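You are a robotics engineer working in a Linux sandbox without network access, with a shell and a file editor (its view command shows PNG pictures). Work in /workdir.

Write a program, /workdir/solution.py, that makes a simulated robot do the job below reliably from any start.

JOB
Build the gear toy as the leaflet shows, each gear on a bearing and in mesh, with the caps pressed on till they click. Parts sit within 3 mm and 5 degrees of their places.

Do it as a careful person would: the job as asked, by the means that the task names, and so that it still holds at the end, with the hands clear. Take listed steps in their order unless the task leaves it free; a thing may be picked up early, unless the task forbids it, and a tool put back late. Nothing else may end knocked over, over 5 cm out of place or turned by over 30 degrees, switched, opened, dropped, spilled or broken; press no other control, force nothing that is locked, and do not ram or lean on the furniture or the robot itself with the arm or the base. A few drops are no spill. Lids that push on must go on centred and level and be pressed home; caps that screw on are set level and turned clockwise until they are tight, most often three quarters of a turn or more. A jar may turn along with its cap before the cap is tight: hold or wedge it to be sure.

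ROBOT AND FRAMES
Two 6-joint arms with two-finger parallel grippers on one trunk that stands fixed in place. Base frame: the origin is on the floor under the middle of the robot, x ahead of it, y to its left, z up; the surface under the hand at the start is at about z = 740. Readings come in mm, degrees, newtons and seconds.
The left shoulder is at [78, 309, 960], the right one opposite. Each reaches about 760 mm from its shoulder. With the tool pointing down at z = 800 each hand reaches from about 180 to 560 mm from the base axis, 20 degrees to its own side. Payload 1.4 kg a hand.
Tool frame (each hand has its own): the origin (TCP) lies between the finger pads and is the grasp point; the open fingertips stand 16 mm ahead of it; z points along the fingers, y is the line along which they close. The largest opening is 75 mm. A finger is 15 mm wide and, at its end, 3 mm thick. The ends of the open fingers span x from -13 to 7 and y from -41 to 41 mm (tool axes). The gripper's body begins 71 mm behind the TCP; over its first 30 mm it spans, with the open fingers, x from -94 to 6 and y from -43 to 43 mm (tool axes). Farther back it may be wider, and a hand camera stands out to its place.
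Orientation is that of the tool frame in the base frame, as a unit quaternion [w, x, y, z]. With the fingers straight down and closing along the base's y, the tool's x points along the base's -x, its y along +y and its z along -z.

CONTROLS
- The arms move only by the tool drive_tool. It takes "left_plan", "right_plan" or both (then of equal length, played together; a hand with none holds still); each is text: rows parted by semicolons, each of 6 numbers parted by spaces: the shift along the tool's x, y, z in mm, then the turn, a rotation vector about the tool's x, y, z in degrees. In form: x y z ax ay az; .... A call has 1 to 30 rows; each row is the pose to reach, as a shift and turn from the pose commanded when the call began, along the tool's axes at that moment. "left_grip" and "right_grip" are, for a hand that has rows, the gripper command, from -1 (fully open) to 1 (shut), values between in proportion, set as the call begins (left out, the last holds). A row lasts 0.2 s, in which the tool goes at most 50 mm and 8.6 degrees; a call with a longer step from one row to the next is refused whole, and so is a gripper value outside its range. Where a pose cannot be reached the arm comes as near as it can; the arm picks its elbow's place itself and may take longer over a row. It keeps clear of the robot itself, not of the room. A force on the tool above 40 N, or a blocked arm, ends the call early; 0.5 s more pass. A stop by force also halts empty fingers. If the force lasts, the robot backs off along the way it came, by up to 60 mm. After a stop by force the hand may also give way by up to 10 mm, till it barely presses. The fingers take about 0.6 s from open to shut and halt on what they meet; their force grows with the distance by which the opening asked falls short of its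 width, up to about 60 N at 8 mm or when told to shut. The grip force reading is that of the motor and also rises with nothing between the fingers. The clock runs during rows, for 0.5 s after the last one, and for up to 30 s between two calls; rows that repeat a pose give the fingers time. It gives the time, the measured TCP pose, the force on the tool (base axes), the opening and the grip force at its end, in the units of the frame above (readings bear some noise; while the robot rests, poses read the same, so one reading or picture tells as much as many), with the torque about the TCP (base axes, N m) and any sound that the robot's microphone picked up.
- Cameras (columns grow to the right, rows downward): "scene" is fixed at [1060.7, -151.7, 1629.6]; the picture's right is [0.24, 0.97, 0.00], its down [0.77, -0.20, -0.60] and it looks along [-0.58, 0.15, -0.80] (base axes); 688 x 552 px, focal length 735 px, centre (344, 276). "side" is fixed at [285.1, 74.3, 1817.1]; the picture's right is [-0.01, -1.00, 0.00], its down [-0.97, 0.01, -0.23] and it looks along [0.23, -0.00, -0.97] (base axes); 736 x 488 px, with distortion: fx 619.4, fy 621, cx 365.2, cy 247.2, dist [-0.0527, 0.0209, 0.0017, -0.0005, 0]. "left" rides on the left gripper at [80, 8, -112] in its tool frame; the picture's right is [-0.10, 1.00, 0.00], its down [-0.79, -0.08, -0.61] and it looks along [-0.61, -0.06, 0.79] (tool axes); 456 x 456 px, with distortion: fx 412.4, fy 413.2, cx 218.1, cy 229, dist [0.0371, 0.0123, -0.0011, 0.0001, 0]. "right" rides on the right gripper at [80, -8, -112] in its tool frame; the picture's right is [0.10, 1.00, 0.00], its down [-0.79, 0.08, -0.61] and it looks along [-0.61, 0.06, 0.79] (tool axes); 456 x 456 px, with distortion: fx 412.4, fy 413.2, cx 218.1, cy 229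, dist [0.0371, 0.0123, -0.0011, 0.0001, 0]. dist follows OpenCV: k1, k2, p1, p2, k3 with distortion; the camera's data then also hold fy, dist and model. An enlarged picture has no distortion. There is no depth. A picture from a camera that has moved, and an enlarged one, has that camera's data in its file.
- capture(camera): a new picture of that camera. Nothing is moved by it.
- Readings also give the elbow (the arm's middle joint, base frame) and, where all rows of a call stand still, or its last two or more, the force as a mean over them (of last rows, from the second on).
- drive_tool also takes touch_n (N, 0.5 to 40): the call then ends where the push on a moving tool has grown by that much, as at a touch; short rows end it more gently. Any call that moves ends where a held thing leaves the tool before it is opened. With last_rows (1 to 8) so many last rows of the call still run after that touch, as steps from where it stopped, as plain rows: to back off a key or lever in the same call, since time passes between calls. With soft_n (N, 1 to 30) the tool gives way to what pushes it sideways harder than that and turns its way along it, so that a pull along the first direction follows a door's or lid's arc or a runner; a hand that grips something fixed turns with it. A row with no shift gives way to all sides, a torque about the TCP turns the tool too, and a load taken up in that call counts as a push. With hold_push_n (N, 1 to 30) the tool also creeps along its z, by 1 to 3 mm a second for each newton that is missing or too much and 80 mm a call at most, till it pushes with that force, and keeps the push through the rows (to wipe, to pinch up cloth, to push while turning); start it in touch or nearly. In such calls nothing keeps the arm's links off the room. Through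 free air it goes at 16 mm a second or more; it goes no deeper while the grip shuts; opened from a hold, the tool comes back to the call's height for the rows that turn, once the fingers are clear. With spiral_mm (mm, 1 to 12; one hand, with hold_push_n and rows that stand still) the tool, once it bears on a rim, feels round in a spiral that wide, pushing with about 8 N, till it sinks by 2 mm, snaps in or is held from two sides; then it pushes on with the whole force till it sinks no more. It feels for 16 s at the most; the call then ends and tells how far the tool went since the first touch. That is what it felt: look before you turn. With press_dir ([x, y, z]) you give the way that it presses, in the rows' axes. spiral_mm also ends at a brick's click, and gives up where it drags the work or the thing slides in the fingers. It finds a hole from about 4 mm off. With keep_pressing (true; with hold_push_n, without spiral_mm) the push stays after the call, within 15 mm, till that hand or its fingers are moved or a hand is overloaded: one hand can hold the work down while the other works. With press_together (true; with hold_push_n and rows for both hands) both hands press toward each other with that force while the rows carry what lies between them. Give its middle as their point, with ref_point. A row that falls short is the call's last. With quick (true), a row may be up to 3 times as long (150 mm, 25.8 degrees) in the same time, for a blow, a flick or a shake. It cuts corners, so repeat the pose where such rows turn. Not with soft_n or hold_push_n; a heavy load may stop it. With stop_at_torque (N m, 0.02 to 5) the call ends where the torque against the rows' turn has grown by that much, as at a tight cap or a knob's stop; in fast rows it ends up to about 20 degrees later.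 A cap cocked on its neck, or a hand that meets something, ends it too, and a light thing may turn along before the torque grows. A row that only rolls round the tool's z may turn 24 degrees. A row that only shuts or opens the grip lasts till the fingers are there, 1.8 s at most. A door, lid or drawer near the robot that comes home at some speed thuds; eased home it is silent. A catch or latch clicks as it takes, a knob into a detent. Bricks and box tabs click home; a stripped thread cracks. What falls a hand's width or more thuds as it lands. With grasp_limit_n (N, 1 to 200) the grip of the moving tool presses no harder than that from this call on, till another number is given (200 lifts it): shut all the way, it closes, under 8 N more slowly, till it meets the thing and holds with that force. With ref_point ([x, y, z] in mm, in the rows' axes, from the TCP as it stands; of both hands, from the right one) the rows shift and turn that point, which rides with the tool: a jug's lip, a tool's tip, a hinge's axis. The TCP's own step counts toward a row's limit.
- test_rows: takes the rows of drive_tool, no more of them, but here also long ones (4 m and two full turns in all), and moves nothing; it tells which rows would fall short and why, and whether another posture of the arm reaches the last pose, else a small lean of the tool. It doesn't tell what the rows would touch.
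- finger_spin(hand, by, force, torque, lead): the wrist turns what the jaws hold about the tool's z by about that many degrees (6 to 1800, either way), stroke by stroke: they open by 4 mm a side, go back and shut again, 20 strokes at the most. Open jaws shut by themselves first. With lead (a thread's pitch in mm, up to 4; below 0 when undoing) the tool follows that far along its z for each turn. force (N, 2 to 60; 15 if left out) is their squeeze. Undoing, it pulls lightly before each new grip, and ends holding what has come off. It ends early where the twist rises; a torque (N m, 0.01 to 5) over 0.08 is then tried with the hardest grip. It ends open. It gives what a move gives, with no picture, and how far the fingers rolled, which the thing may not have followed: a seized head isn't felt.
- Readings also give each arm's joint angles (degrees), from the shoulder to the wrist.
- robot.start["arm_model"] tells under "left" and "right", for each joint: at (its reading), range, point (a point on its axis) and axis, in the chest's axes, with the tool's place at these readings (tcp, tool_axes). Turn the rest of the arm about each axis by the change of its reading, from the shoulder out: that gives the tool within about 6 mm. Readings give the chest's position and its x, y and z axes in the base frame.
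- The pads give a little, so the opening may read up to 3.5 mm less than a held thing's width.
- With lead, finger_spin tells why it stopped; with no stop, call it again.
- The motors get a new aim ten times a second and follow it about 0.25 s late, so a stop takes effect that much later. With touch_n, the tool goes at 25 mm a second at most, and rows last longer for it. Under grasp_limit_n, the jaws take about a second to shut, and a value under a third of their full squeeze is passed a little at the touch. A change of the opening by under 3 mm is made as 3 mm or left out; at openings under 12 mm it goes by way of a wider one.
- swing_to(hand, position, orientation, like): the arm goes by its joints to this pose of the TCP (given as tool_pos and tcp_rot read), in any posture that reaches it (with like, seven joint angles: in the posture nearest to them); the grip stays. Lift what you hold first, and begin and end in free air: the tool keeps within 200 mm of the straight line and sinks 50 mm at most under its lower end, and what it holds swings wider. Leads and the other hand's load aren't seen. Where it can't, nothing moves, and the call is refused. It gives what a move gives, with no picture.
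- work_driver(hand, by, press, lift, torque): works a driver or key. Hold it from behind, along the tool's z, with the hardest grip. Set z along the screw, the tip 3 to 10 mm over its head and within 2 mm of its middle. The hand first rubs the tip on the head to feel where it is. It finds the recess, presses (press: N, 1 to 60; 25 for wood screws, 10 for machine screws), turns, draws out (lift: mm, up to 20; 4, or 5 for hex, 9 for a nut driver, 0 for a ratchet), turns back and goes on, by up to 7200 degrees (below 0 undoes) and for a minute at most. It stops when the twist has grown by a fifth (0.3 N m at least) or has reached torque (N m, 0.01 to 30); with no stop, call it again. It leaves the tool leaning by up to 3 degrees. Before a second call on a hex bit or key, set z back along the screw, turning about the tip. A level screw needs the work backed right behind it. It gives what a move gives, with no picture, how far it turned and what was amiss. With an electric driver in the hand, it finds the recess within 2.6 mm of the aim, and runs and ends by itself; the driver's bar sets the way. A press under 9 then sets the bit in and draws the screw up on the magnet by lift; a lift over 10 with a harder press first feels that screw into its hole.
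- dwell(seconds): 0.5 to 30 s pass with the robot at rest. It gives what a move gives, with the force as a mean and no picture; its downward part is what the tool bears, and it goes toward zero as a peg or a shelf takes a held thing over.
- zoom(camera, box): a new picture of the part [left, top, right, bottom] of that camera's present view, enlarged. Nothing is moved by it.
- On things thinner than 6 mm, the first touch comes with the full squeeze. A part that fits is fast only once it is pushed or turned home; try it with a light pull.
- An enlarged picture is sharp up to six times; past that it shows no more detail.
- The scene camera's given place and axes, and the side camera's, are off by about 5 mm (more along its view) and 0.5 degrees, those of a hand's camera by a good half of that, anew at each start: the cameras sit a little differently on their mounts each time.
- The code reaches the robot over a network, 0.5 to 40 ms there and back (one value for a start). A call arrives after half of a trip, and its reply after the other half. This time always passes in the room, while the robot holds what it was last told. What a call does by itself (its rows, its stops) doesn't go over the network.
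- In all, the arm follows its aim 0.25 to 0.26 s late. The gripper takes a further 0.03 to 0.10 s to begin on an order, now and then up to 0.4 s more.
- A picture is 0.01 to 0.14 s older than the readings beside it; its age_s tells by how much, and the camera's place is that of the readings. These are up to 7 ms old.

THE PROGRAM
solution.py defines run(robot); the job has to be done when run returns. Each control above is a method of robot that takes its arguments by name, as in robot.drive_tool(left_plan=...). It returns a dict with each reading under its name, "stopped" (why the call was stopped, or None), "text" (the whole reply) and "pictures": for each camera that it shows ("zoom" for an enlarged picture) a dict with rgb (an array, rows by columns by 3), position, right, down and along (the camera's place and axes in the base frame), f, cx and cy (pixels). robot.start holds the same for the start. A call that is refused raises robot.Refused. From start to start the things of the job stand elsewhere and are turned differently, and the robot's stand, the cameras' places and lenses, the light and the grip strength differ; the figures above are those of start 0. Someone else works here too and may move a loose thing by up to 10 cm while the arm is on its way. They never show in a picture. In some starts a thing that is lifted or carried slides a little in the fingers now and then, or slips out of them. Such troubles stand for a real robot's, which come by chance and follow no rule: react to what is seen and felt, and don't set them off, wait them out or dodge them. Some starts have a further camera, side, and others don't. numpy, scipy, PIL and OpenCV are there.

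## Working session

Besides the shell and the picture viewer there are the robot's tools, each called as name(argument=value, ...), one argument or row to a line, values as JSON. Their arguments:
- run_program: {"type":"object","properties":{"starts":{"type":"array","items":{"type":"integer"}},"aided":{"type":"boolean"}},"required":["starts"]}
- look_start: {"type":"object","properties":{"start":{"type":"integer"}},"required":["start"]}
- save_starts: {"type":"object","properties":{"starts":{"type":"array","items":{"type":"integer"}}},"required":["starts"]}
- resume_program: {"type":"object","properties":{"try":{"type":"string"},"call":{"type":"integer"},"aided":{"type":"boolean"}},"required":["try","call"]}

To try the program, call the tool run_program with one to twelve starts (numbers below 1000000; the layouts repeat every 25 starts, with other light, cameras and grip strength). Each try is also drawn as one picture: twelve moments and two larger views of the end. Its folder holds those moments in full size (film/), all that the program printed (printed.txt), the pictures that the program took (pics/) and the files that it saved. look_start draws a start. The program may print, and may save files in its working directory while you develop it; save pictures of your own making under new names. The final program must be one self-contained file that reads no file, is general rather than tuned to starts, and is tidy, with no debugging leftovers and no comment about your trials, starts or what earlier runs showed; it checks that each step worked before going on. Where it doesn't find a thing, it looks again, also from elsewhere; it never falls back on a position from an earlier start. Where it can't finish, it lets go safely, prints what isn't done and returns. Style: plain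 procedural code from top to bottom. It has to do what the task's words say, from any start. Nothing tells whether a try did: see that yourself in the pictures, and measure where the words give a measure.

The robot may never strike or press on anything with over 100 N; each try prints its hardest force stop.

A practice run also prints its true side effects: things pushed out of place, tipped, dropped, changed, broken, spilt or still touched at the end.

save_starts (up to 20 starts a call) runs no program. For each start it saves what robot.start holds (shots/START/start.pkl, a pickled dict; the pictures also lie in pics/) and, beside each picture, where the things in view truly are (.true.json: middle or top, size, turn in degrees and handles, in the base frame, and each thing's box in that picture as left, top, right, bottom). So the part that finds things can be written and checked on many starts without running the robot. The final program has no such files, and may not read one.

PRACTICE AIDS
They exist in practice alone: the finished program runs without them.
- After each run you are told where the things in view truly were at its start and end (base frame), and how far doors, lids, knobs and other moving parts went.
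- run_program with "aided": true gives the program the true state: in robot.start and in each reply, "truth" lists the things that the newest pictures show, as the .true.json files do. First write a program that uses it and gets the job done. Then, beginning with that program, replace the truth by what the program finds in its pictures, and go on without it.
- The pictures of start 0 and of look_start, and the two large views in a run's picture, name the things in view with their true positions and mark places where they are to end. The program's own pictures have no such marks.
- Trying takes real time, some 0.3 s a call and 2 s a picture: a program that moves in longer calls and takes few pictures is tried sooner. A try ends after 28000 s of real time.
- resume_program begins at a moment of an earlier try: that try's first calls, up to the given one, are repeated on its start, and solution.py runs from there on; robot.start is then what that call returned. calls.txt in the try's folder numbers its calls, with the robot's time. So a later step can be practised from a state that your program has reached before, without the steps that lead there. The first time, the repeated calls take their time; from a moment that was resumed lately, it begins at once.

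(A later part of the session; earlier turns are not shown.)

```bash
cd /workdir; cat src/h_plan.py src/i_handle.py
```

```text
# ---------------------------------------------------------------- choosing poses that are in reach and clear of things

MARGINS = (2.5, 7.0, 14.0)
TRUNK = ((185.0, 890.0), (135.0, 1040.0))
RAKE_WIDTH = 5.0
PAD = np.array([0.0, 0.0, 10.0])
FINGERTIPS = box((-6, 7), (-1, 1), (16,))
YAWS, PITCHES = (a.ravel() for a in np.meshgrid(np.arange(-150.0, 151.0, 7.5), np.arange(-40.0, 66.0, 2.5)))
ORIENTATIONS = facing(YAWS, PITCHES)


def height_maps(cell, without=None, toy=True):
    """The heights of all that stands on the table, once for each of the margins that are added round things."""
    pieces = [apply(cell["mat"], np.c_[corners_of(MAT_SIZE), np.zeros(4)])]
    if toy:
        pieces += [apply(cell["base"], np.c_[PLATE, np.full(len(PLATE), PLATE_TOP + 1)])] + bulk_points(BASE_SHAPE["solids"], cell["base"])
        pieces += [piece for part in cell["fitted"] if part is not without for piece in bulk_points(part["bulk"], cell["base"] @ part["seat"])]
    pieces += [piece for part in cell["loose"] if part is not without for piece in bulk_points(part["bulk"], part["T"])]
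    pegs = [P for P in cell["pegs"] or () if without is None or norm(P[:2] - without["T"][:2, 3]) > 16]
    pieces += [piece for P in pegs for piece in bulk_points([(0, 0, 6, -12, 5)], pose(P))]
    maps = np.full((len(MARGINS), *GRID_SIZE), cell["table"], np.float32)
    x, y = np.ogrid[:GRID_SIZE[0], :GRID_SIZE[1]]
    behind_mat = (x + GRID_ORIGIN[0] - cell["mat"][0, 3]) * cell["mat"][0, 0] + (y + GRID_ORIGIN[1] - cell["mat"][1, 3]) * cell["mat"][1, 0] - MAT_SIZE[0] / 2
    for heights, margin in zip(maps, MARGINS):
        for piece in sorted(pieces, key=lambda piece: piece[:, 2].max()):
            outline, top = cv2.convexHull(cells(piece, 1)), float(piece[:, 2].max())
            cv2.fillConvexPoly(heights, outline, top)
            cv2.polylines(heights, [outline], True, top, int(2 * margin))
        np.maximum(heights, cell["table"] + 1.7 * (behind_mat - 40 + 2 * margin), out=heights, casting="unsafe")
        for edge, top in TRUNK:
            heights[:int(edge + margin - GRID_ORIGIN[0])] = top
    return maps


def clearance(maps, poses, points, wobble=0.03):
    """For each map and each pose, how far the lowest of the points stays above the map."""
    P = apply(poses, points)
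    col, row = np.moveaxis(np.clip(cells(P, 1), 0, np.array(GRID_SIZE[::-1]) - 1), -1, 0)
    return (P[..., 2] - wobble * np.maximum(norm(points - PAD, axis=1) - 25, 0) - maps[:, row, col]).min(-1)


def rate(arm, maps, poses, width, rise=50.0, spare=0.0):
    """What speaks against each tool pose: little reach to spare, a twisted wrist, an earlier mishap, things near the hand."""
    margin = np.minimum(reach_margin(arm, poses), reach_margin(arm, shifted(poses, rise * UP)))
    q = inverse(arm, poses)[0]
    cost = np.where(margin > 3 + spare, 25 / np.maximum(margin, 3) + (q[:, 4] / 45) ** 2 + (q[:, 5] / 90) ** 2 + ((q[:, 1:4].sum(1) - 80) / 30) ** 2, np.inf)
    for T in arm["mishaps"]:
        cost += 4 * (norm(offset(poses, T) * (0.4, 0.4, 0, 1, 1, 1), axis=1) < 15)
    near = np.argsort(cost)[:min(400 if spare >= 0 else 5000, np.isfinite(cost).sum())]
    gaps, total = clearance(maps, poses[near], hand_points(width), 0.03 + 0.008 * spare), np.full(len(poses), np.inf)
    total[near] = cost[near] + np.where(gaps[0] < 0.3, np.inf, 4.0 * (gaps[1] < 0) + 1.0 * (gaps[2] < 0))
    return total


def tip_drop(R):
    """How far the fingertips reach below the pads' middle."""
    return -((FINGERTIPS - PAD) @ np.swapaxes(R, -1, -2))[..., 2].min(-1)


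def attitude(T):
    """0 for a part that stands upright, 90 for one that lies, 180 for one that is upside down."""
    return 90 * int(np.round(lean(T) / 90))


def grasps(cell, part):
    """Tool poses that take the part, with the opening to come in with and a cost for each."""
    centre, axis = part["T"][:3, 3], part["T"][:3, 2]
    floor = centre[2] - half_height(part, axis) - peg_under(cell, part, centre, axis)
    if attitude(part["T"]) == 90:
        skew = np.abs(wrap(YAWS - heading(axis), 180))
        for chosen, width, cost in ((skew < 26, part["grip"], (skew / 12) ** 2), (skew > 74, part["height"], 6 + ((90 - skew) / 7) ** 2)):
            R = ORIENTATIONS[chosen]
            yield pose(centre + UP * np.maximum(floor + 2 + tip_drop(R) - centre[2], 0)[:, None] - R @ PAD, R), width, cost[chosen]
    else:
        up = axis * np.sign(axis[2])
        tilt = turn_between(UP, up) if abs(axis[2]) < 0.997 else np.eye(3)
        chosen = PITCHES % 5 == 0
        R = ORIENTATIONS[chosen]
        rise = max(part["height"] / 2 - part["depth"], floor + 2 - centre[2]) + tip_drop(R)
        poses, cost = pose(centre + up * rise[:, None] - tilt @ R @ PAD, tilt @ R), np.zeros(len(R))
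        if part["sort"] == "gear":
            spin = YAWS[chosen] - heading(tilt.T @ part["T"][:3, 0])
            cost = np.where(np.abs(wrap(spin, 180)) < 35, np.abs(wrap(spin, 180)) / 35, np.inf) if part["crank"] else (wrap(spin, PINION_PITCH) / 6) ** 2
        yield poses, part["grip"], cost


def in_hand(part, tool, width):
    """The pose in the tool frame that the part takes when the fingers shut on it."""
    G = inv(tool) @ part["T"]
    axis = unit(G[:3, 2] * ((1, 0, 1) if width == part["grip"] else (0, 1, 0)))
    return pose(G[:3, 3] * (1, 0, 1), turn_between(G[:3, 2], axis) @ G[:3, :3])


def upright_ways(part):
    return (0, 180) if part["sort"] in ("spacer", "bearing") else (0,)


def tip_height(T):
    return T[..., 2, 3] + T[..., 2, :3] @ PAD - tip_drop(T[..., :3, :3])


def lift_off_plate(cell, T):
    """How much higher than T the tool has to stay to keep its fingers off the toy's plate."""
    return np.maximum(cell["base"][2, 3] + COLLAR_TOP + 1.5 - tip_height(T), 0)


def axle_settings(cell, part, G, seat):
    """Tool poses that hold the part, gripped as G says, on its seat; with a cost for each."""
    target = cell["base"] @ seat
    spins = np.arange(22) * WHEEL_PITCH if part["sort"] == "gear" else np.arange(0, 360, 7.5)
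    poses = np.concatenate([target @ pose(R=euler("ZY", spins, way)) @ inv(G) for way in upright_ways(part)])
    lift = lift_off_plate(cell, poses)
    return shifted(poses, lift[:, None] * UP), lift / 3 + ((170 - lean(poses)) / 15) ** 2


def free_spots(cell, maps, arm, part):
    """Level places with room round them, in easy reach of the arm and as near to the toy as can be."""
    P = np.array([(x, y, 0.0) for x in range(320, 521, 20) for y in range(-400, 401, 20)])
    P[:, 2] = floor_at(cell, P)
    ring = np.concatenate([euler("Z", np.arange(0, 360, 20)) @ (r, 0, 0) for r in np.linspace(0, part["radius"] + 30, 5)])
    col, row = np.moveaxis(cells(P[:, None] + ring, 1), -1, 0)
    level = np.abs(maps[1, row, col] - P[:, 2:]).max(1) < 1
    radius = norm((P - arm["foot"])[:, :2], axis=1)
    P = P[level & (radius < 520) & (P[:, 1] * arm["side"] > -60)]
    chosen = []
    for spot in sorted(P, key=lambda spot: abs(spot[1] - cell["base"][1, 3])):
        if all(norm(spot - other) > 55 for other in chosen):
            chosen.append(spot)
    return np.array(chosen).reshape(-1, 3)


def table_settings(cell, maps, arm, part, G, ways):
    """Tool poses that set the part, gripped as G says, down on a free spot in one of the given attitudes."""
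    axes = ORIENTATIONS @ G[:3, 2]
    tilt = np.min([np.abs(np.degrees(np.arccos(np.clip(axes[:, 2], -1, 1))) - way) for way in ways], 0)
    chosen = (tilt < 11) & (YAWS % 15 == 0) & ((tilt < 1.3) | (PITCHES % 5 == 0))
    R, axes, tilt = ORIENTATIONS[chosen], axes[chosen], tilt[chosen]
    middle = UP * (half_height(part, axes) + 0.5)[:, None]
    lift = np.maximum(1.5 - (middle + R @ (PAD - G[:3, 3]))[:, 2] + tip_drop(R), 0)
    spots = free_spots(cell, maps, arm, part)[:, None]
    poses = pose(spots + middle + lift[:, None] * UP - R @ G[:3, 3], R).reshape(-1, 4, 4)
    cost = ((tilt / 4) ** 2 + lift / 2 + np.abs(spots[..., 1] - cell["base"][1, 3]) / 200).ravel()
    if ways == (90,):
        landed = poses @ G
        flips = [pose(landed[:, :3, 3] - R @ PAD + 4 * UP, R) for yaw in (heading(landed[:, :3, 2]) + way for way in upright_ways(part))
                 for R in (facing(yaw, -30), facing(yaw + 180, 47))]
        cost += np.where(np.max([reach_margin(arm, flip) for flip in flips], 0) > 8, 0, np.inf)
    return poses, cost


def best_setting(cell, maps, arm, part, G, width, goal, spare=0.0):
    """The best tool pose for letting the part go, and its cost. The goal is a seat on the toy or attitudes on the table."""
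    poses, cost = table_settings(cell, maps, arm, part, G, goal) if isinstance(goal, tuple) else axle_settings(cell, part, G, goal)
    poses, cost = poses[np.isfinite(cost)], cost[np.isfinite(cost)]
    if not len(poses):
        return None, np.inf
    rise = 30.0 if isinstance(goal, tuple) else 65.0 + part["height"] * (part["sort"] == "spacer")
    cost = cost + rate(arm, maps, poses, width + 8, rise, spare)
    return poses[cost.argmin()], cost.min()


def best_move(cell, maps, part, goal, spare):
    """(cost, arm, grasp, width) of the best way to bring the part to the goal with one grip.

    With less than nothing to spare, grasps that are shallow or off the middle count too."""
    best = (np.inf, None, None, None)
    for arm in cell["arms"].values():
        for poses, width, cost in grasps(cell, part):
            poses, cost = poses[np.isfinite(cost)], cost[np.isfinite(cost)]
            if spare < 0:
                ahead, higher = unit(np.cross(poses[:, :3, 1], UP)), min(part["height"], 2 * part["radius"]) / 5 * UP
                poses = np.concatenate([shifted(poses, d + z) for d in (0 * ahead, -4 * ahead, 4 * ahead) for z in (0, higher)])
                cost = np.add.outer((0, 1, 2, 3, 2, 3), cost).ravel()
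            cost, tried = cost + rate(arm, maps, poses, opening(part, width), spare=spare), []
            for k in np.argsort(cost):
                G = in_hand(part, poses[k], width)
                if cost[k] >= best[0]:
                    break
                if all(G[:3, 2] @ axis < 0.9995 for axis in tried):
                    tried.append(G[:3, 2])
                    total = cost[k] + best_setting(cell, maps, arm, part, G, width, goal, spare + 4)[1]
                    best = min(best, (total, arm, poses[k], width), key=lambda plan: plan[0])
    return best


def opening(part, width):
    return width + (20 if attitude(part["T"]) == 90 else 12)


def plan_move(cell, part, seat, spare=0.0):
    """(part, arm, grasp, width, goal) of the next move for a part, or None if it is out of reach.

    It goes onto the seat if one grip will do, else to a better place or attitude on the table."""
    maps, now = height_maps(cell, part), attitude(part["T"])
    if now in upright_ways(part):
        goals = [(seat, 0), (upright_ways(part), (4, 16, np.inf)[min(part["moves"], 2)])]
    elif now == 90:
        goals = [(seat, 0), (upright_ways(part), 2), ((90,), 30)]
    else:
        goals = [((90,), 0), ((180,), 30)]
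    best = (np.inf,)
    for goal, extra in goals:
        if goal is not None and best[0] > extra:
            cost, *plan = best_move(cell, maps, part, goal, spare)
            best = min(best, (cost + extra, part, *plan, goal), key=lambda plan: plan[0])
    return best[1:] or None


def choose_move(cell, parts, seat):
    """A move with one of the parts or, if all are hemmed in, with a neighbour that stands in the hand's way."""
    for spare in (0.0, -2.0):
        for part in parts:
            plan = plan_move(cell, part, seat, spare)
            if plan:
                return plan
        places = np.array([parts[0]["T"], cell["base"] @ seat])[:, :2, 3]
        distances = [norm(other["T"][:2, 3] - places, axis=1).min() for other in cell["loose"]]
        near = [cell["loose"][k] for k in np.argsort(distances) if 0 < distances[k] < 190]
        for count, other in enumerate(near, 1):
            cleared = dict(cell, loose=[part for part in cell["loose"] if not any(part is gone for gone in near[:count])])
            plan = plan_move(cleared, parts[0], seat, spare) and plan_move(cell, other, None, spare)
            if plan:
                return plan
    return None


def plan_stroke(cell, part):
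    """(arm, tool pose on top of the part, shift) with which to draw a part out of a tight place, or None."""
    maps, P, half = height_maps(cell, part), part["T"][:3, 3], half_height(part, part["T"][:3, 2])
    crowd = cv2.GaussianBlur(np.float32(maps[0] > P[2] - half + 3), (0, 0), part["radius"])
    shifts = euler("Z", np.arange(0, 360, 22.5)) @ (32, 0, 0)
    col, row = np.moveaxis(cells(P + np.multiply.outer((0.3, 0.6, 1.0), shifts), 1), -1, 0)
    lowest_tip = np.outer(np.clip(PITCHES / 10, -1, 1), (6.5, 0, 0)) + (0.5, 0, 16)
    poses = pose(P + half * UP - np.einsum("nij,nj->ni", ORIENTATIONS, lowest_tip), ORIENTATIONS)
    for shift in shifts[np.argsort(crowd[row, col].sum(0) + shifts[:, 0] / 300)[:5]]:
        for arm in sorted(cell["arms"].values(), key=lambda arm: norm(P - arm["foot"])):
            cost = sum(rate(arm, maps, shifted(poses, share * shift), RAKE_WIDTH, 30, -2.0) for share in (0, 0.5, 1))
            if cost.min() < np.inf:
                return arm, poses[cost.argmin()], shift
    return None


def travel(cell, arm, T, width=None):
    """Lifts the hand, crosses over and comes down at T; the fingers take the given opening on the way.

    A part is carried as low as is safe. An empty hand stays above the toy's height, wherever that may have got to."""
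    maps, points = height_maps(cell)[2:], hand_points(max(arm["width"], width or 0))
    ends = np.array([arm["tool"], T])
    if arm["held"]:
        points = np.concatenate([points, *bulk_points(arm["held"]["bulk"], arm["held"]["G"])])
    elif norm((ends[1] - ends[0])[:2, 3]) > 60:
        maps = np.maximum(maps, cell["base"][2, 3] + AXLES[-1, 2] - 8)
    for level in np.arange(ends[:, 2, 3].min(), cell["table"] + 290, 12):
        q = inverse(arm, as_read(arm, shifted(ends, np.maximum(level - ends[:, 2, 3:], 0) * UP)))[0]
        aims = forward(arm, np.linspace(*bent(arm, q, 20), 81))
        if clearance(maps, truly(arm, aims), points).min() > 20:
            break
    steps = offset(aims[1:], aims[:-1])
    rows = np.cumsum(np.maximum(norm(steps[:, :3], axis=1) / 32, norm(steps[:, 3:], axis=1) / 6))
    if norm(offset(aims[0], arm["read"])[:3]) > 4:
        move(arm, truly(arm, aims[0]), 100)
    crossing = aims[1:][np.r_[np.diff(rows // 1) > 0, True]]
    move(arm, truly(arm, crossing), 220, **(grip_option(arm, width) if width else {}))
    if norm(offset(arm["tool"], T)[:3]) > 4:
        move(arm, T, 100, 6.0)


# ---------------------------------------------------------------- taking parts and setting them down

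def forget(cell, part):
    cell["loose"] = [other for other in cell["loose"] if other is not part]


def close_up(arm, part, T, margin=14.0):
    return picture(arm, T[:3, 3], np.hypot(part["radius"], part["height"] / 2) + margin)


def held_pose(arm):
    return arm["tool"] @ arm["held"]["G"]


def held_blockers(arm):
    return [(dict(solids=arm["held"]["bulk"]), held_pose(arm), 1.5)] if arm["held"] else []


def see_held(arm):
    """Looks how the held part sits between the fingers, where it may have slid or tilted. Returns the picture."""
    part = arm["held"]
    view = close_up(arm, part, held_pose(arm))
    local = dict(view, T=arm["mount"], blockers=[(hand_shape(view["width"]), np.eye(4), 0.5)])
    G, shape, sigma = part["G"], part["shape"], (2.5, 1.5, 2.5, 3, 4, 3)
    spun = G @ pose(R=euler("Z", np.arange(-8, 9, 4) if part["sort"] == "gear" else np.zeros(1)))
    depths = [shifted(G, farther * unit(G[:3, 3] - arm["mount"][:3, 3])) for farther in (0, -3, 3)]
    fits = [refine([local], shape, T, T, sigma, widths=(7, 5, 3, 2.5, 2)) for T in depths] + [search(local, shape, spun, 8, sigma)]
    if max(fit[1] for fit in fits) < 0.55:
        tilted = [nudged(T, (0, 0, 0, 0, tilt, 0)) for T in spun for tilt in range(-45, 46, 10)]
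        fits.append(search(local, shape, tilted, 12, sigma, tries=6))
    G, score, _ = max(fits, key=lambda fit: fit[1])
    if part["sort"] == "gear":
        G, score, _ = turn_gear(local, part, G, sigma, ())
    if score < 0.33 or arm["width"] < part["width"] - 4:
        raise Trouble("the %s is not seen in the hand" % part["name"])
    part["G"] = G
    return view


def shut_on(arm, part, T, width):
    """Closes the fingers on the part at T, gently first so that it centres itself. False if they hold something else."""
    G = in_hand(dict(part, T=T), arm["tool"], width)
    set_fingers(arm, 0, grasp_limit_n=22)
    if not width - 5 < arm["width"] < width + 2.5:
        return False
    set_fingers(arm, 0, grasp_limit_n=200)
    arm["held"], part["G"], part["width"] = part, G, arm["width"]
    return True


def let_go(arm, width, rise):
    set_fingers(arm, width)
    arm["held"] = None
    move(arm, shifted(arm["tool"], rise * UP), 70)


def come_over(cell, arm, part, T, width):
    """Brings the hand to T, just over the part, and looks at the part from there. Returns its pose as seen."""
    P = part["T"][:3, 3]
    take_over(cell, arm)
    travel(cell, arm, T, width)
    merit, seen = fit_loose(cell, close_up(arm, part, part["T"], 22), part, P, blockers_near(cell, P))
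    if merit < LIKELY - 0.15 * bool(part["colour"]):
        forget(cell, part)
        cell["phantoms"].append(P)
        raise Trouble("the %s is not where it was" % part["name"])
    part.update(T=settled(cell, part, seen), merit=max(merit, part["merit"]), looks=part["looks"] + 1)
    return seen


def pick(cell, arm, part, grasp, width):
    """Takes the part. False if it turns out to lie elsewhere or otherwise, so that the plan has to be made anew.

    Looks from different sides never quite agree, so each further look at a part is allowed to differ more."""
    planned, P = part["T"], part["T"][:3, 3]
    to_top = P[2] + half_height(part, planned[:3, 2]) - tip_height(grasp)
    T = come_over(cell, arm, part, shifted(grasp, (to_top + 14) * UP), opening(part, width))
    alike = (T[:3, :3] * planned[:3, :3]).sum(0)
    turned = (abs(alike[2]) if len(upright_ways(part)) > 1 else alike[2]) < 1 - 0.01 * part["looks"]
    if turned or (part.get("crank") and alike[0] < 0.97) or norm((T[:3, 3] - P)[:2]) > 5 + 4 * part["looks"]:
        return False
    grasp = shifted(grasp, T[:3, 3] - P)
    move(arm, shifted(grasp, (to_top + 5) * UP), 40, 3.0)
    move(arm, grasp, 40, 1.6)
    forget(cell, part)
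    if not shut_on(arm, part, T, width):
        let_go(arm, opening(part, width), 45)
        raise Trouble("the fingers missed the %s" % part["name"])
    move(arm, shifted(arm["tool"], 25 * UP), 50)
    see_held(arm)
    return True


def rake(cell, part):
    """Lays the fingertips on a part that they cannot get round, and draws it toward more room."""
    stroke = plan_stroke(cell, part)
    if stroke:
        arm, T, shift = stroke
        P = part["T"][:3, 3]
        T = shifted(T, come_over(cell, arm, part, shifted(T, 16 * UP), RAKE_WIDTH)[:3, 3] - P)
        if norm((part["T"][:3, 3] - P)[:2]) < 12:
            move(arm, shifted(T, 4 * UP), 40, 1.6)
            down = aim_for(arm, shifted(T, -4 * UP))
            drive(arm, [down, shifted(down, shift)], 25)
            move(arm, shifted(arm["tool"], 30 * UP), 70)
    forget(cell, part)


def set_down(cell, arm, ways):
    """Sets the held part down on a free spot, if possible in one of the given attitudes, and looks how it came to rest."""
    part, maps = arm["held"], height_maps(cell)
    T, cost = best_setting(cell, maps, arm, part, part["G"], part["width"], ways)
    if cost == np.inf and part["sort"] != "gear":
        T, cost = best_setting(cell, maps, arm, part, part["G"], part["width"], (0, 90, 180))
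    if cost == np.inf:
        raise Trouble("there is no place for the %s" % part["name"])
    travel(cell, arm, shifted(T, 15 * UP))
    move(arm, T, 30, 2.5)
    T, cell["pending"] = held_pose(arm), None
    let_go(arm, part["width"] + 14, 30)
    found = identify(cell, close_up(arm, part, T, 25), T[:3, 3], [part["name"]])
    if found["merit"] > LIKELY:
        cell["loose"].append(dict(found, moves=part["moves"] + 1 if attitude(found["T"]) == attitude(part["T"]) else 1))
    else:
        survey(cell, T[:3, 3])
```

```bash
cd /workdir; cat src/j_thread.py src/k_base.py src/l_job.py
```

```text
# ---------------------------------------------------------------- putting parts on the axles

PUSH_LIMIT = 33.0
STIFFNESS, FLEX = 2.1, 0.16


def seat_of(cell, name, axle):
    """Where a part belongs, in the frame of the base. A gear is turned so that it meshes with the one before."""
    kind, spin = KINDS[name], 0.0
    bottom = COLLAR_TOP + {"spacer": 0, "bearing": STEP * axle, "gear": STEP * axle + 2, "cap": STEP * axle + 28.5}[kind["sort"]]
    if kind["sort"] == "gear" and axle:
        before = next(part for part in cell["fitted"] if part["name"] == COLOURS[axle - 1] + " gear")
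        line = heading(AXLES[axle] - AXLES[axle - 1])
        spin = line + 180 + WHEEL_PITCH / 2 - wrap(heading(before["seat"][:3, 0]) - line, PINION_PITCH) * WHEEL_PITCH / PINION_PITCH
    return pose((*AXLES[axle, :2], bottom + kind["height"] / 2), euler("Z", spin))


def see_toy(cell, views, reach, others=()):
    """Fits the base, with all that is on it, in the pictures."""
    shape, sigma = toy_shape(cell["fitted"]), (4, 4, 3, 1, 1, 2)
    T = search(views[0], shape, [cell["base"]], reach, sigma, others, 2)[0]
    T, score, _ = refine(views, shape, T, T, sigma, others, (7, 5, 3, 2.5, 2))
    if score < 0.4:
        raise Trouble("the base is not where it was")
    cell["base"] = T


def holding_at(cell, arm, seat, rise):
    """The tool pose, turned as little as can be, that holds the part so many mm above its seat."""
    part, target = arm["held"], cell["base"] @ shifted(seat, rise * UP)
    R = held_pose(arm)[:3, :3]
    R = turn_between(R[:, 2], target[:3, 2] * np.sign(R[2, 2])) @ R
    if part["sort"] == "gear":
        R = R @ euler("Z", wrap(heading(R.T @ target[:3, 0]), WHEEL_PITCH))
    return pose(target[:3, 3], R) @ inv(part["G"])


def sight(cell, arm, seat, reach=6):
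    """Looks at the held part and the toy together. Returns where the part's lower end is, from its seat's."""
    see_toy(cell, [picture(arm), see_held(arm)], reach, held_blockers(arm))
    T = inv(cell["base"]) @ held_pose(arm)
    if 12 < lean(T) < 168:
        raise Trouble("the %s has tilted in the hand" % arm["held"]["name"])
    return T[:3, 3] - seat[:3, 3] + (UP - T[:3, 2] * np.sign(T[2, 2])) * arm["held"]["height"] / 2


def line_up(cell, arm, seat, rise):
    """Brings the held part to so many mm straight above the seat, from above."""
    for within in (1.2, 1.2, 1.4, 1.7, 2.0):
        move(arm, holding_at(cell, arm, seat, rise + 6), 50, 3.0)
        target = holding_at(cell, arm, seat, rise)
        move(arm, target, 40, 2.0)
        if norm(sight(cell, arm, seat)[:2]) < within:
            return
        arm["trim"] = arm["trim"] + 0.5 * (target - arm["tool"])[:3, 3]


def start_on_axle(cell, arm, axle, seat):
    """Lowers the held part till the axle's tip is in its bore. Returns its height above the seat.

    The camera judges worst along its line of sight, so after a miss the part is tried nearer and farther."""
    part = arm["held"]
    to_tip = AXLES[axle, 2] - (seat[2, 3] - part["height"] / 2) - 5 * (part["sort"] == "gear")
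    away = unit((inv(cell["base"]) @ arm["tool"] @ arm["mount"])[:3, 2] * (1, 1, 0))
    for farther in (0, 0, -1.4, 1.4, -2.8, 2.8):
        aim = shifted(seat, farther * away)
        line_up(cell, arm, aim, to_tip + 3)
        arm["idle_force"], base = arm["force"], cell["base"]
        drive(arm, [aim_for(arm, holding_at(cell, arm, aim, to_tip - 7))], 20)
        miss = sight(cell, arm, seat)
        cell["base"] = base
        if norm(miss[:2]) < 4.5 and miss[2] < to_tip - (1.5 if part["sort"] == "bearing" else 4):
            return miss[2]
    raise Trouble("the %s does not go onto its axle" % part["name"])


def press(cell, arm, seat, rise):
    """Pushes the held part down its axle in steps, giving way sideways, and takes the load off again.

    Spacers and gears slide, and a gear is twisted where teeth meet. A bearing takes a firm push, a cap one that makes it
    click. Returns how far above the seat the part is felt to be."""
    sort, twists = arm["held"]["sort"], [-5, 10, -10, 5]

    def height():
        return arm["tool"][2, 3] + FLEX * max(arm["force"][2] - arm["idle_force"][2], 0)

    seated = height() - rise
    for _ in range(30):
        push, rise = arm["force"] - arm["idle_force"], height() - seated
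        home = arm["clicked"] if sort == "cap" else rise < 2 and push[2] > 26 if sort == "bearing" else rise < 0.5 or (rise < 3 and push[2] > 5)
        if home or norm(arm["force"]) > PUSH_LIMIT:
            break
        if sort == "gear" and push[2] > 6 and twists:
            pivot = pose(held_pose(arm)[:3, 3])
            drive(arm, [pivot @ pose(R=euler("Z", twists.pop())) @ inv(pivot) @ arm["aim"]], 20)
            continue
        step = min({"cap": 4, "bearing": 9}.get(sort, min(rise + 1.5, 8)), (PUSH_LIMIT + 4 - norm(arm["force"])) / STIFFNESS)
        if drive(arm, [shifted(arm["aim"], 0.4 * (push[2] > 10) * push * (1, 1, 0) - step * UP)], 25)["stopped"]:
            break
    rise = height() - seated
    if arm["force"][2] - arm["idle_force"][2] > 4:
        drive(arm, [shifted(as_read(arm, holding_at(cell, arm, seat, rise - 1)), arm["trim"])], 30)
    return rise


def fit_on_axle(cell, view, part, seat, rise):
    """The part's pose in the base's frame if it shows up to so many mm above its seat, or perched askew at that height; else None."""
    shape, others = part["shape"], toy_blockers(cell, 0.0)
    spins = np.arange(4) * WHEEL_PITCH / 4 if part["sort"] == "gear" else [0]
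    straight = [(pose((0, 0, z), euler("Z", spin)), (0.4, 0.4, 3, 1, 1, 5)) for z in np.arange(0, rise + 8, 2.5) for spin in spins]
    askew = [(pose((0, 0, rise), euler("ZYZ", way, 14, spin - way)), (2, 2, 3, 6, 6, 5)) for way in range(0, 360, 60) for spin in spins]
    fits = []
    for guess, sigma in straight + (askew if rise > 8 else []):
        T, score, _ = refine([view], shape, cell["base"] @ seat @ guess, cell["base"] @ seat @ guess, sigma, others)
        fits.append((score * min(len(visible_edges(view, shape, T, others)) / 60, 1 - 0.1 * bool(lean(guess))), T, sigma))
    score, T, sigma = max(fits, key=lambda fit: fit[0])
    if part["sort"] == "gear":
        T, score, _ = turn_gear(view, part, T, sigma, others)
    found, eye = (apply(inv(cell["base"]), P) - seat[:3, 3] for P in (T[:3, 3], view["T"][:3, 3]))
    found -= eye * (found[:2] @ eye[:2]) / (eye[:2] @ eye[:2])
    if score > (0.35 if part["sort"] == "gear" else 0.5) and likeness(view, part, T, others) > 0.4 and norm(found[:2]) < 1.2 + 2 * sigma[0]:
        return pose(seat[:3, 3] + found, (inv(cell["base"]) @ T)[:3, :3])
    return None


def find_on_axle(cell, arm, part, seat, rise):
    """Looks for the part on its axle, from the seat up to so many mm above it. Returns its pose in the base's frame, or None."""
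    rise = max(rise, 0)
    for _ in range(3):
        middle = cell["base"] @ shifted(seat, rise / 2 * UP)
        views = [picture(arm), close_up(arm, part, middle, 14 + rise / 2)]
        try:
            see_toy(cell, views, 10, [(dict(solids=part["bulk"]), cell["base"] @ shifted(seat, z * UP), 3.0) for z in np.arange(0, rise + 5, 6)])
        except Trouble:
            find_toy(cell, arm)
            continue
        found = fit_on_axle(cell, views[1], part, seat, rise)
        if found is not None:
            return found
        move(arm, shifted(arm["tool"], 15 * UP), 70)
    return None


def hand_down(cell, arm, part, seat, rise):
    """Presses the held part home and lets go. Notes how the hand held it, and returns how far above the seat it was felt to be."""
    rise = press(cell, arm, seat, rise)
    cell["pending"] = arm, part, inv(cell["base"]) @ holding_at(cell, arm, seat, 0)
    let_go(arm, part["width"] + 9, 24)
    return rise


def see_to_seat(cell, axle, seat, rise):
    """Looks whether the part that was let go sits; if not, takes it again and presses on. False if it is not on the axle."""
    for retries in range(4, -1, -1):
        arm, part, grasp = cell["pending"]
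        found = find_on_axle(cell, arm, part, seat, rise)
        if found is None:
            return False
        rise = found[2, 3] - seat[2, 3]
        home = rise < 1.6 and (arm["clicked"] or part["sort"] != "cap")
        if home or not retries:
            break
        grasp = cell["base"] @ grasp
        grasp = shifted(grasp, (rise + lift_off_plate(cell, grasp)) * UP)
        try:
            if norm((grasp - arm["tool"])[:2, 3]) > 15:
                travel(cell, arm, shifted(grasp, 24 * UP), part["width"] + 9)
                continue
            move(arm, shifted(grasp, 20 * UP), 60, 3.0)
            move(arm, grasp, 40, 2.0)
        except Trouble:
            break
        arm["idle_force"] = arm["force"]
        if not shut_on(arm, part, cell["base"] @ found, part["grip"]):
            let_go(arm, part["width"] + 9, 24)
            break
        rise = hand_down(cell, arm, part, seat, start_on_axle(cell, arm, axle, seat) if lean(found) > 7 else rise)
    cell["fitted"].append(dict(part, seat=pose(seat[:3, 3], euler("Z", heading(found[:3, 0]))), home=home))
    cell["loose"] = [other for other in cell["loose"] if not part["colour"] or other["name"] != part["name"]]
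    cell["pending"] = None
    return True


def thread(cell, arm, axle, seat):
    """Brings the held part over the axle and puts it on its seat."""
    part = arm["held"]
    T, cost = best_setting(cell, height_maps(cell), arm, part, part["G"], part["width"], seat)
    if cost == np.inf:
        return set_down(cell, arm, upright_ways(part))
    over_toy = cell["base"][2, 3] + AXLES[-1, 2] + 20 - (T @ part["G"])[2, 3] + part["height"] / 2
    travel(cell, arm, shifted(T, over_toy * UP - T[:3, 2] * (90, 90, 0)))
    sight(cell, arm, seat, 14)
    cell["pending"], arm["clicked"] = (arm, part, inv(cell["base"]) @ T), False
    move(arm, holding_at(cell, arm, seat, over_toy), 80)
    rise = start_on_axle(cell, arm, axle, seat)
    if not see_to_seat(cell, axle, seat, hand_down(cell, arm, part, seat, rise)):
        raise Trouble("the %s is not seen on its seat" % part["name"])


def look_for_lost(cell, axle, seat):
    """A part that was lost over its axle may have come to sit anywhere along it."""
    arm, part, _ = cell["pending"]
    take_over(cell, arm)
    find_toy(cell, arm)
    return see_to_seat(cell, axle, seat, AXLES[axle, 2] - seat[2, 3] + part["height"] / 2 - 2)


# ---------------------------------------------------------------- finding the base again and drawing it nearer

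def levelled(cell, T):
    return pose(np.r_[T[:2, 3], cell["table"] + MAT_THICKNESS], euler("Z", heading(T[:3, 0])))


def find_toy(cell, arm):
    """Looks from above for the base, which may have been shifted or turned."""
    start, shape = cell["base"], toy_shape(cell["fitted"])
    guesses = start @ pose(R=euler("Z", np.arange(-40, 41, 5)))
    for back, aside in ((130, 40), (190, 90), (80, 120), (150, -20)):
        poses = pose((max(start[0, 3] - back, 260), start[1, 3] + arm["side"] * aside, cell["table"] + 240), facing(0, np.arange(5, 50, 5)))
        travel(cell, arm, poses[np.argmax(reach_margin(arm, poses) > 6)])
        view = picture(arm)
        fits = [fit_base_from_afar(view, near, reach, shape, held_blockers(arm)) for near, reach in (([start], 12), (guesses, 120))]
        T, score, _ = max(fits, key=lambda fit: fit[1])
        if score > 0.45 and lean(T) < 10:
            cell["base"] = levelled(cell, T)
            return
    raise Trouble("the base is not to be seen")


def base_place(cell):
    """The handiest pose well inside the mat to which the base can be drawn without touching anything, if that is worth it."""
    start = cell["base"]
    places = start[:3, 3] + [(-back, aside, 0) for back in range(0, 200, 10) for aside in range(-140, 141, 10) if abs(aside) <= 0.7 * back]
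    cost = np.max([norm((places - arm["foot"])[:, :2], axis=1) for arm in cell["arms"].values()], 0) + 0.5 * places[:, 0]
    rim = np.concatenate([np.linspace(p, q, 20) for p, q in zip(PLATE, np.roll(PLATE, 1, 0))])
    rim = np.c_[rim, np.full(len(rim), 1.0)]
    maps = height_maps(cell, toy=False)[2:]
    for P in places[np.argsort(cost)[:np.sum(cost < cost[0] - 25)]]:
        way = pose(np.linspace(start[:3, 3], P, 12)[2:], start[:3, :3])
        if clearance(maps, way, rim).min() > -5 and floor_at(cell, apply(way[-1], rim + 14 * np.sign(rim))).min() > cell["table"]:
            return way[-1]
    return start


def slide_base(cell, shift):
    """Takes the base by two neighbouring axles and slides it along the mat. The pair is chosen so that it swings square, if at all."""
    maps, loose, best = height_maps(cell), height_maps(cell, toy=False), (np.inf,)
    tips, span = apply(cell["base"], AXLES), norm((AXLES[1] - AXLES[0])[:2]) + 8
    askew = wrap(heading(cell["base"][:3, 0]) - heading(cell["mat"][:3, 1]), 180)
    for first in range(4):
        lever = np.cross(tips[first:first + 2].mean(0) - cell["base"][:3, 3], shift)[2]
        extra = ((askew + lever / 200) ** 2 + (lever / 200) ** 2) / 50
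        R = np.concatenate([facing(heading(tips[first + 1] - tips[first]) + way, np.arange(0, 60, 2.5)) for way in (-90, 90)])
        for arm in cell["arms"].values():
            for depth in (40, 30, 20):
                poses = pose(tips[first:first + 2].mean(0) - depth * UP - R @ PAD, R)
                cost = rate(arm, maps, poses, span + 18) + rate(arm, loose, shifted(poses, shift), span + 18) + extra - depth / 10
                best = min(best, (cost.min(), arm, poses[cost.argmin()], depth), key=lambda plan: plan[0])
    if best[0] == np.inf:
        return
    _, arm, grasp, depth = best
    take_over(cell, arm)
    grasp = inv(cell["base"]) @ grasp
    T = cell["base"] @ grasp
    travel(cell, arm, shifted(T, (depth + 55) * UP - T[:3, 2] * (150, 150, 0)), span + 18)
    see_toy(cell, [picture(arm)], 15)
    move(arm, shifted(cell["base"] @ grasp, (depth + 55) * UP), 80)
    move(arm, shifted(cell["base"] @ grasp, (depth + 20) * UP), 50, 2.0)
    move(arm, cell["base"] @ grasp, 50, 2.0)
    set_fingers(arm, 0, grasp_limit_n=40)
    start = arm["read"]
    for share in np.linspace(0, 1, 2 + int(norm(shift) / 15))[1:]:
        miss = offset(shifted(start, share * shift), arm["read"]) * (1, 1, 0, 0, 0, 1)
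        if abs(arm["width"] - span) > 4 or drive(arm, [nudged(arm["aim"], miss)], 40)["stopped"]:
            break
    cell["base"] = shifted(cell["base"], (arm["read"] - start)[:3, 3] * (1, 1, 0))
    drive(arm, [arm["read"]], 40)
    let_go(arm, span + 18, depth + 40)
    find_toy(cell, arm)


def draw_base(cell):
    """Slides the base to where both arms work on it with ease, in short legs, since it swings as it goes."""
    for _ in range(5):
        shift = (base_place(cell) - cell["base"])[:3, 3]
        if shift.any():
            slide_base(cell, shift / np.ceil(norm(shift) / 55))
    return True


# ---------------------------------------------------------------- the job

STEPS = ([(colour + " spacer", axle) for axle, colour in enumerate(COLOURS) if axle] + [("bearing", axle) for axle in range(5)]
         + [(colour + " gear", axle) for axle, colour in enumerate(COLOURS)] + [("cap", axle) for axle in range(5)])


def recover(cell):
    """After a mishap: lifts the hand, finds the base, sets down what is still held and looks for what was lost."""
    arm = max(cell["arms"].values(), key=lambda arm: norm((arm["tool"] - parking(cell, arm))[:3, 3]))
    rest(arm)
    arm["trim"], P = np.zeros(3), arm["tool"][:3, 3]
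    arm["mishaps"] = arm["mishaps"][-3:] + [arm["tool"]]
    if arm["held"] and arm["width"] < arm["held"]["width"] - 4:
        arm["held"] = None
    if not arm["held"]:
        set_fingers(arm, max(arm["width"], 20))
    drive(arm, [shifted(arm["read"], np.clip(cell["table"] + 200 - P[2], 0, 50) * UP)], 60)
    find_toy(cell, arm)
    if arm["held"]:
        set_down(cell, arm, upright_ways(arm["held"]))
    survey(cell, P)


def persist(cell, step, tries):
    """Repeats a step till it reports success, putting things right after each mishap."""
    trouble = None
    for _ in range(tries):
        try:
            if trouble and "mat" in cell:
                recover(cell)
            trouble = None
            if step():
                return
        except Trouble as mishap:
            trouble = mishap
            print("Trying again:", trouble)
    raise trouble or Trouble("the tries are used up")


def advance(cell, name, axle):
    """Makes the next move with a part of this name. True once it is on its axle."""
    cell["base"] = levelled(cell, cell["base"])
    seat, count = seat_of(cell, name, axle), len(cell["fitted"])
    if cell["pending"] and look_for_lost(cell, axle, seat):
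        return True
    if name not in [part["name"] for part in cell["loose"]]:
        survey(cell)
    parts = [part for part in cell["loose"] if part["name"] == name]
    if not parts:
        cell["phantoms"] = []
        raise Trouble("no %s is to be found" % name)
    parts.sort(key=lambda part: (part["merit"] < SURE, attitude(part["T"]), norm(part["T"][:3, 3] - cell["base"][:3, 3])))
    plan = choose_move(cell, parts, seat)
    if not plan:
        rake(cell, parts[0])
        raise Trouble("the fingers cannot get at the %s" % name)
    part, arm, grasp, width, goal = plan
    if pick(cell, arm, part, grasp, width):
        if goal is seat:
            thread(cell, arm, axle, seat)
        else:
            set_down(cell, arm, goal)
    return len(cell["fitted"]) > count


def clear_hands(cell):
    for arm in cell["arms"].values():
        if arm["held"]:
            set_down(cell, arm, upright_ways(arm["held"]))
        travel(cell, arm, parking(cell, arm), 75.0)
    return True


def run(robot):
    cell = dict(arms={hand: set_up_arm(robot, hand) for hand in HANDS}, table=740.0, loose=[], fitted=[], phantoms=[], pegs=None,
                pending=None)
    try:
        persist(cell, lambda: find_ground(cell) or True, 3)
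        persist(cell, lambda: survey(cell) or True, 3)
        cell["pegs"] = [part["T"][:3, 3] for part in cell["loose"] if part["sort"] == "bearing"]
        cell["phantoms"] = list(cell["pegs"])
        persist(cell, lambda: draw_base(cell), 4)
        for name, axle in STEPS:
            persist(cell, lambda: advance(cell, name, axle), 14)
    except Trouble as trouble:
        print("Stopped:", trouble)
    try:
        if "mat" in cell:
            persist(cell, lambda: clear_hands(cell), 3)
    except Trouble as trouble:
        print("The hands are not clear:", trouble)
    done = [part["home"] for part in cell["fitted"]] + [False] * len(STEPS)
    undone = ["%s on axle %d" % (name, axle + 1) for (name, axle), home in zip(STEPS, done) if not home]
    print("Not done: " + ", ".join(undone) if undone else "The gear toy is built.")
```

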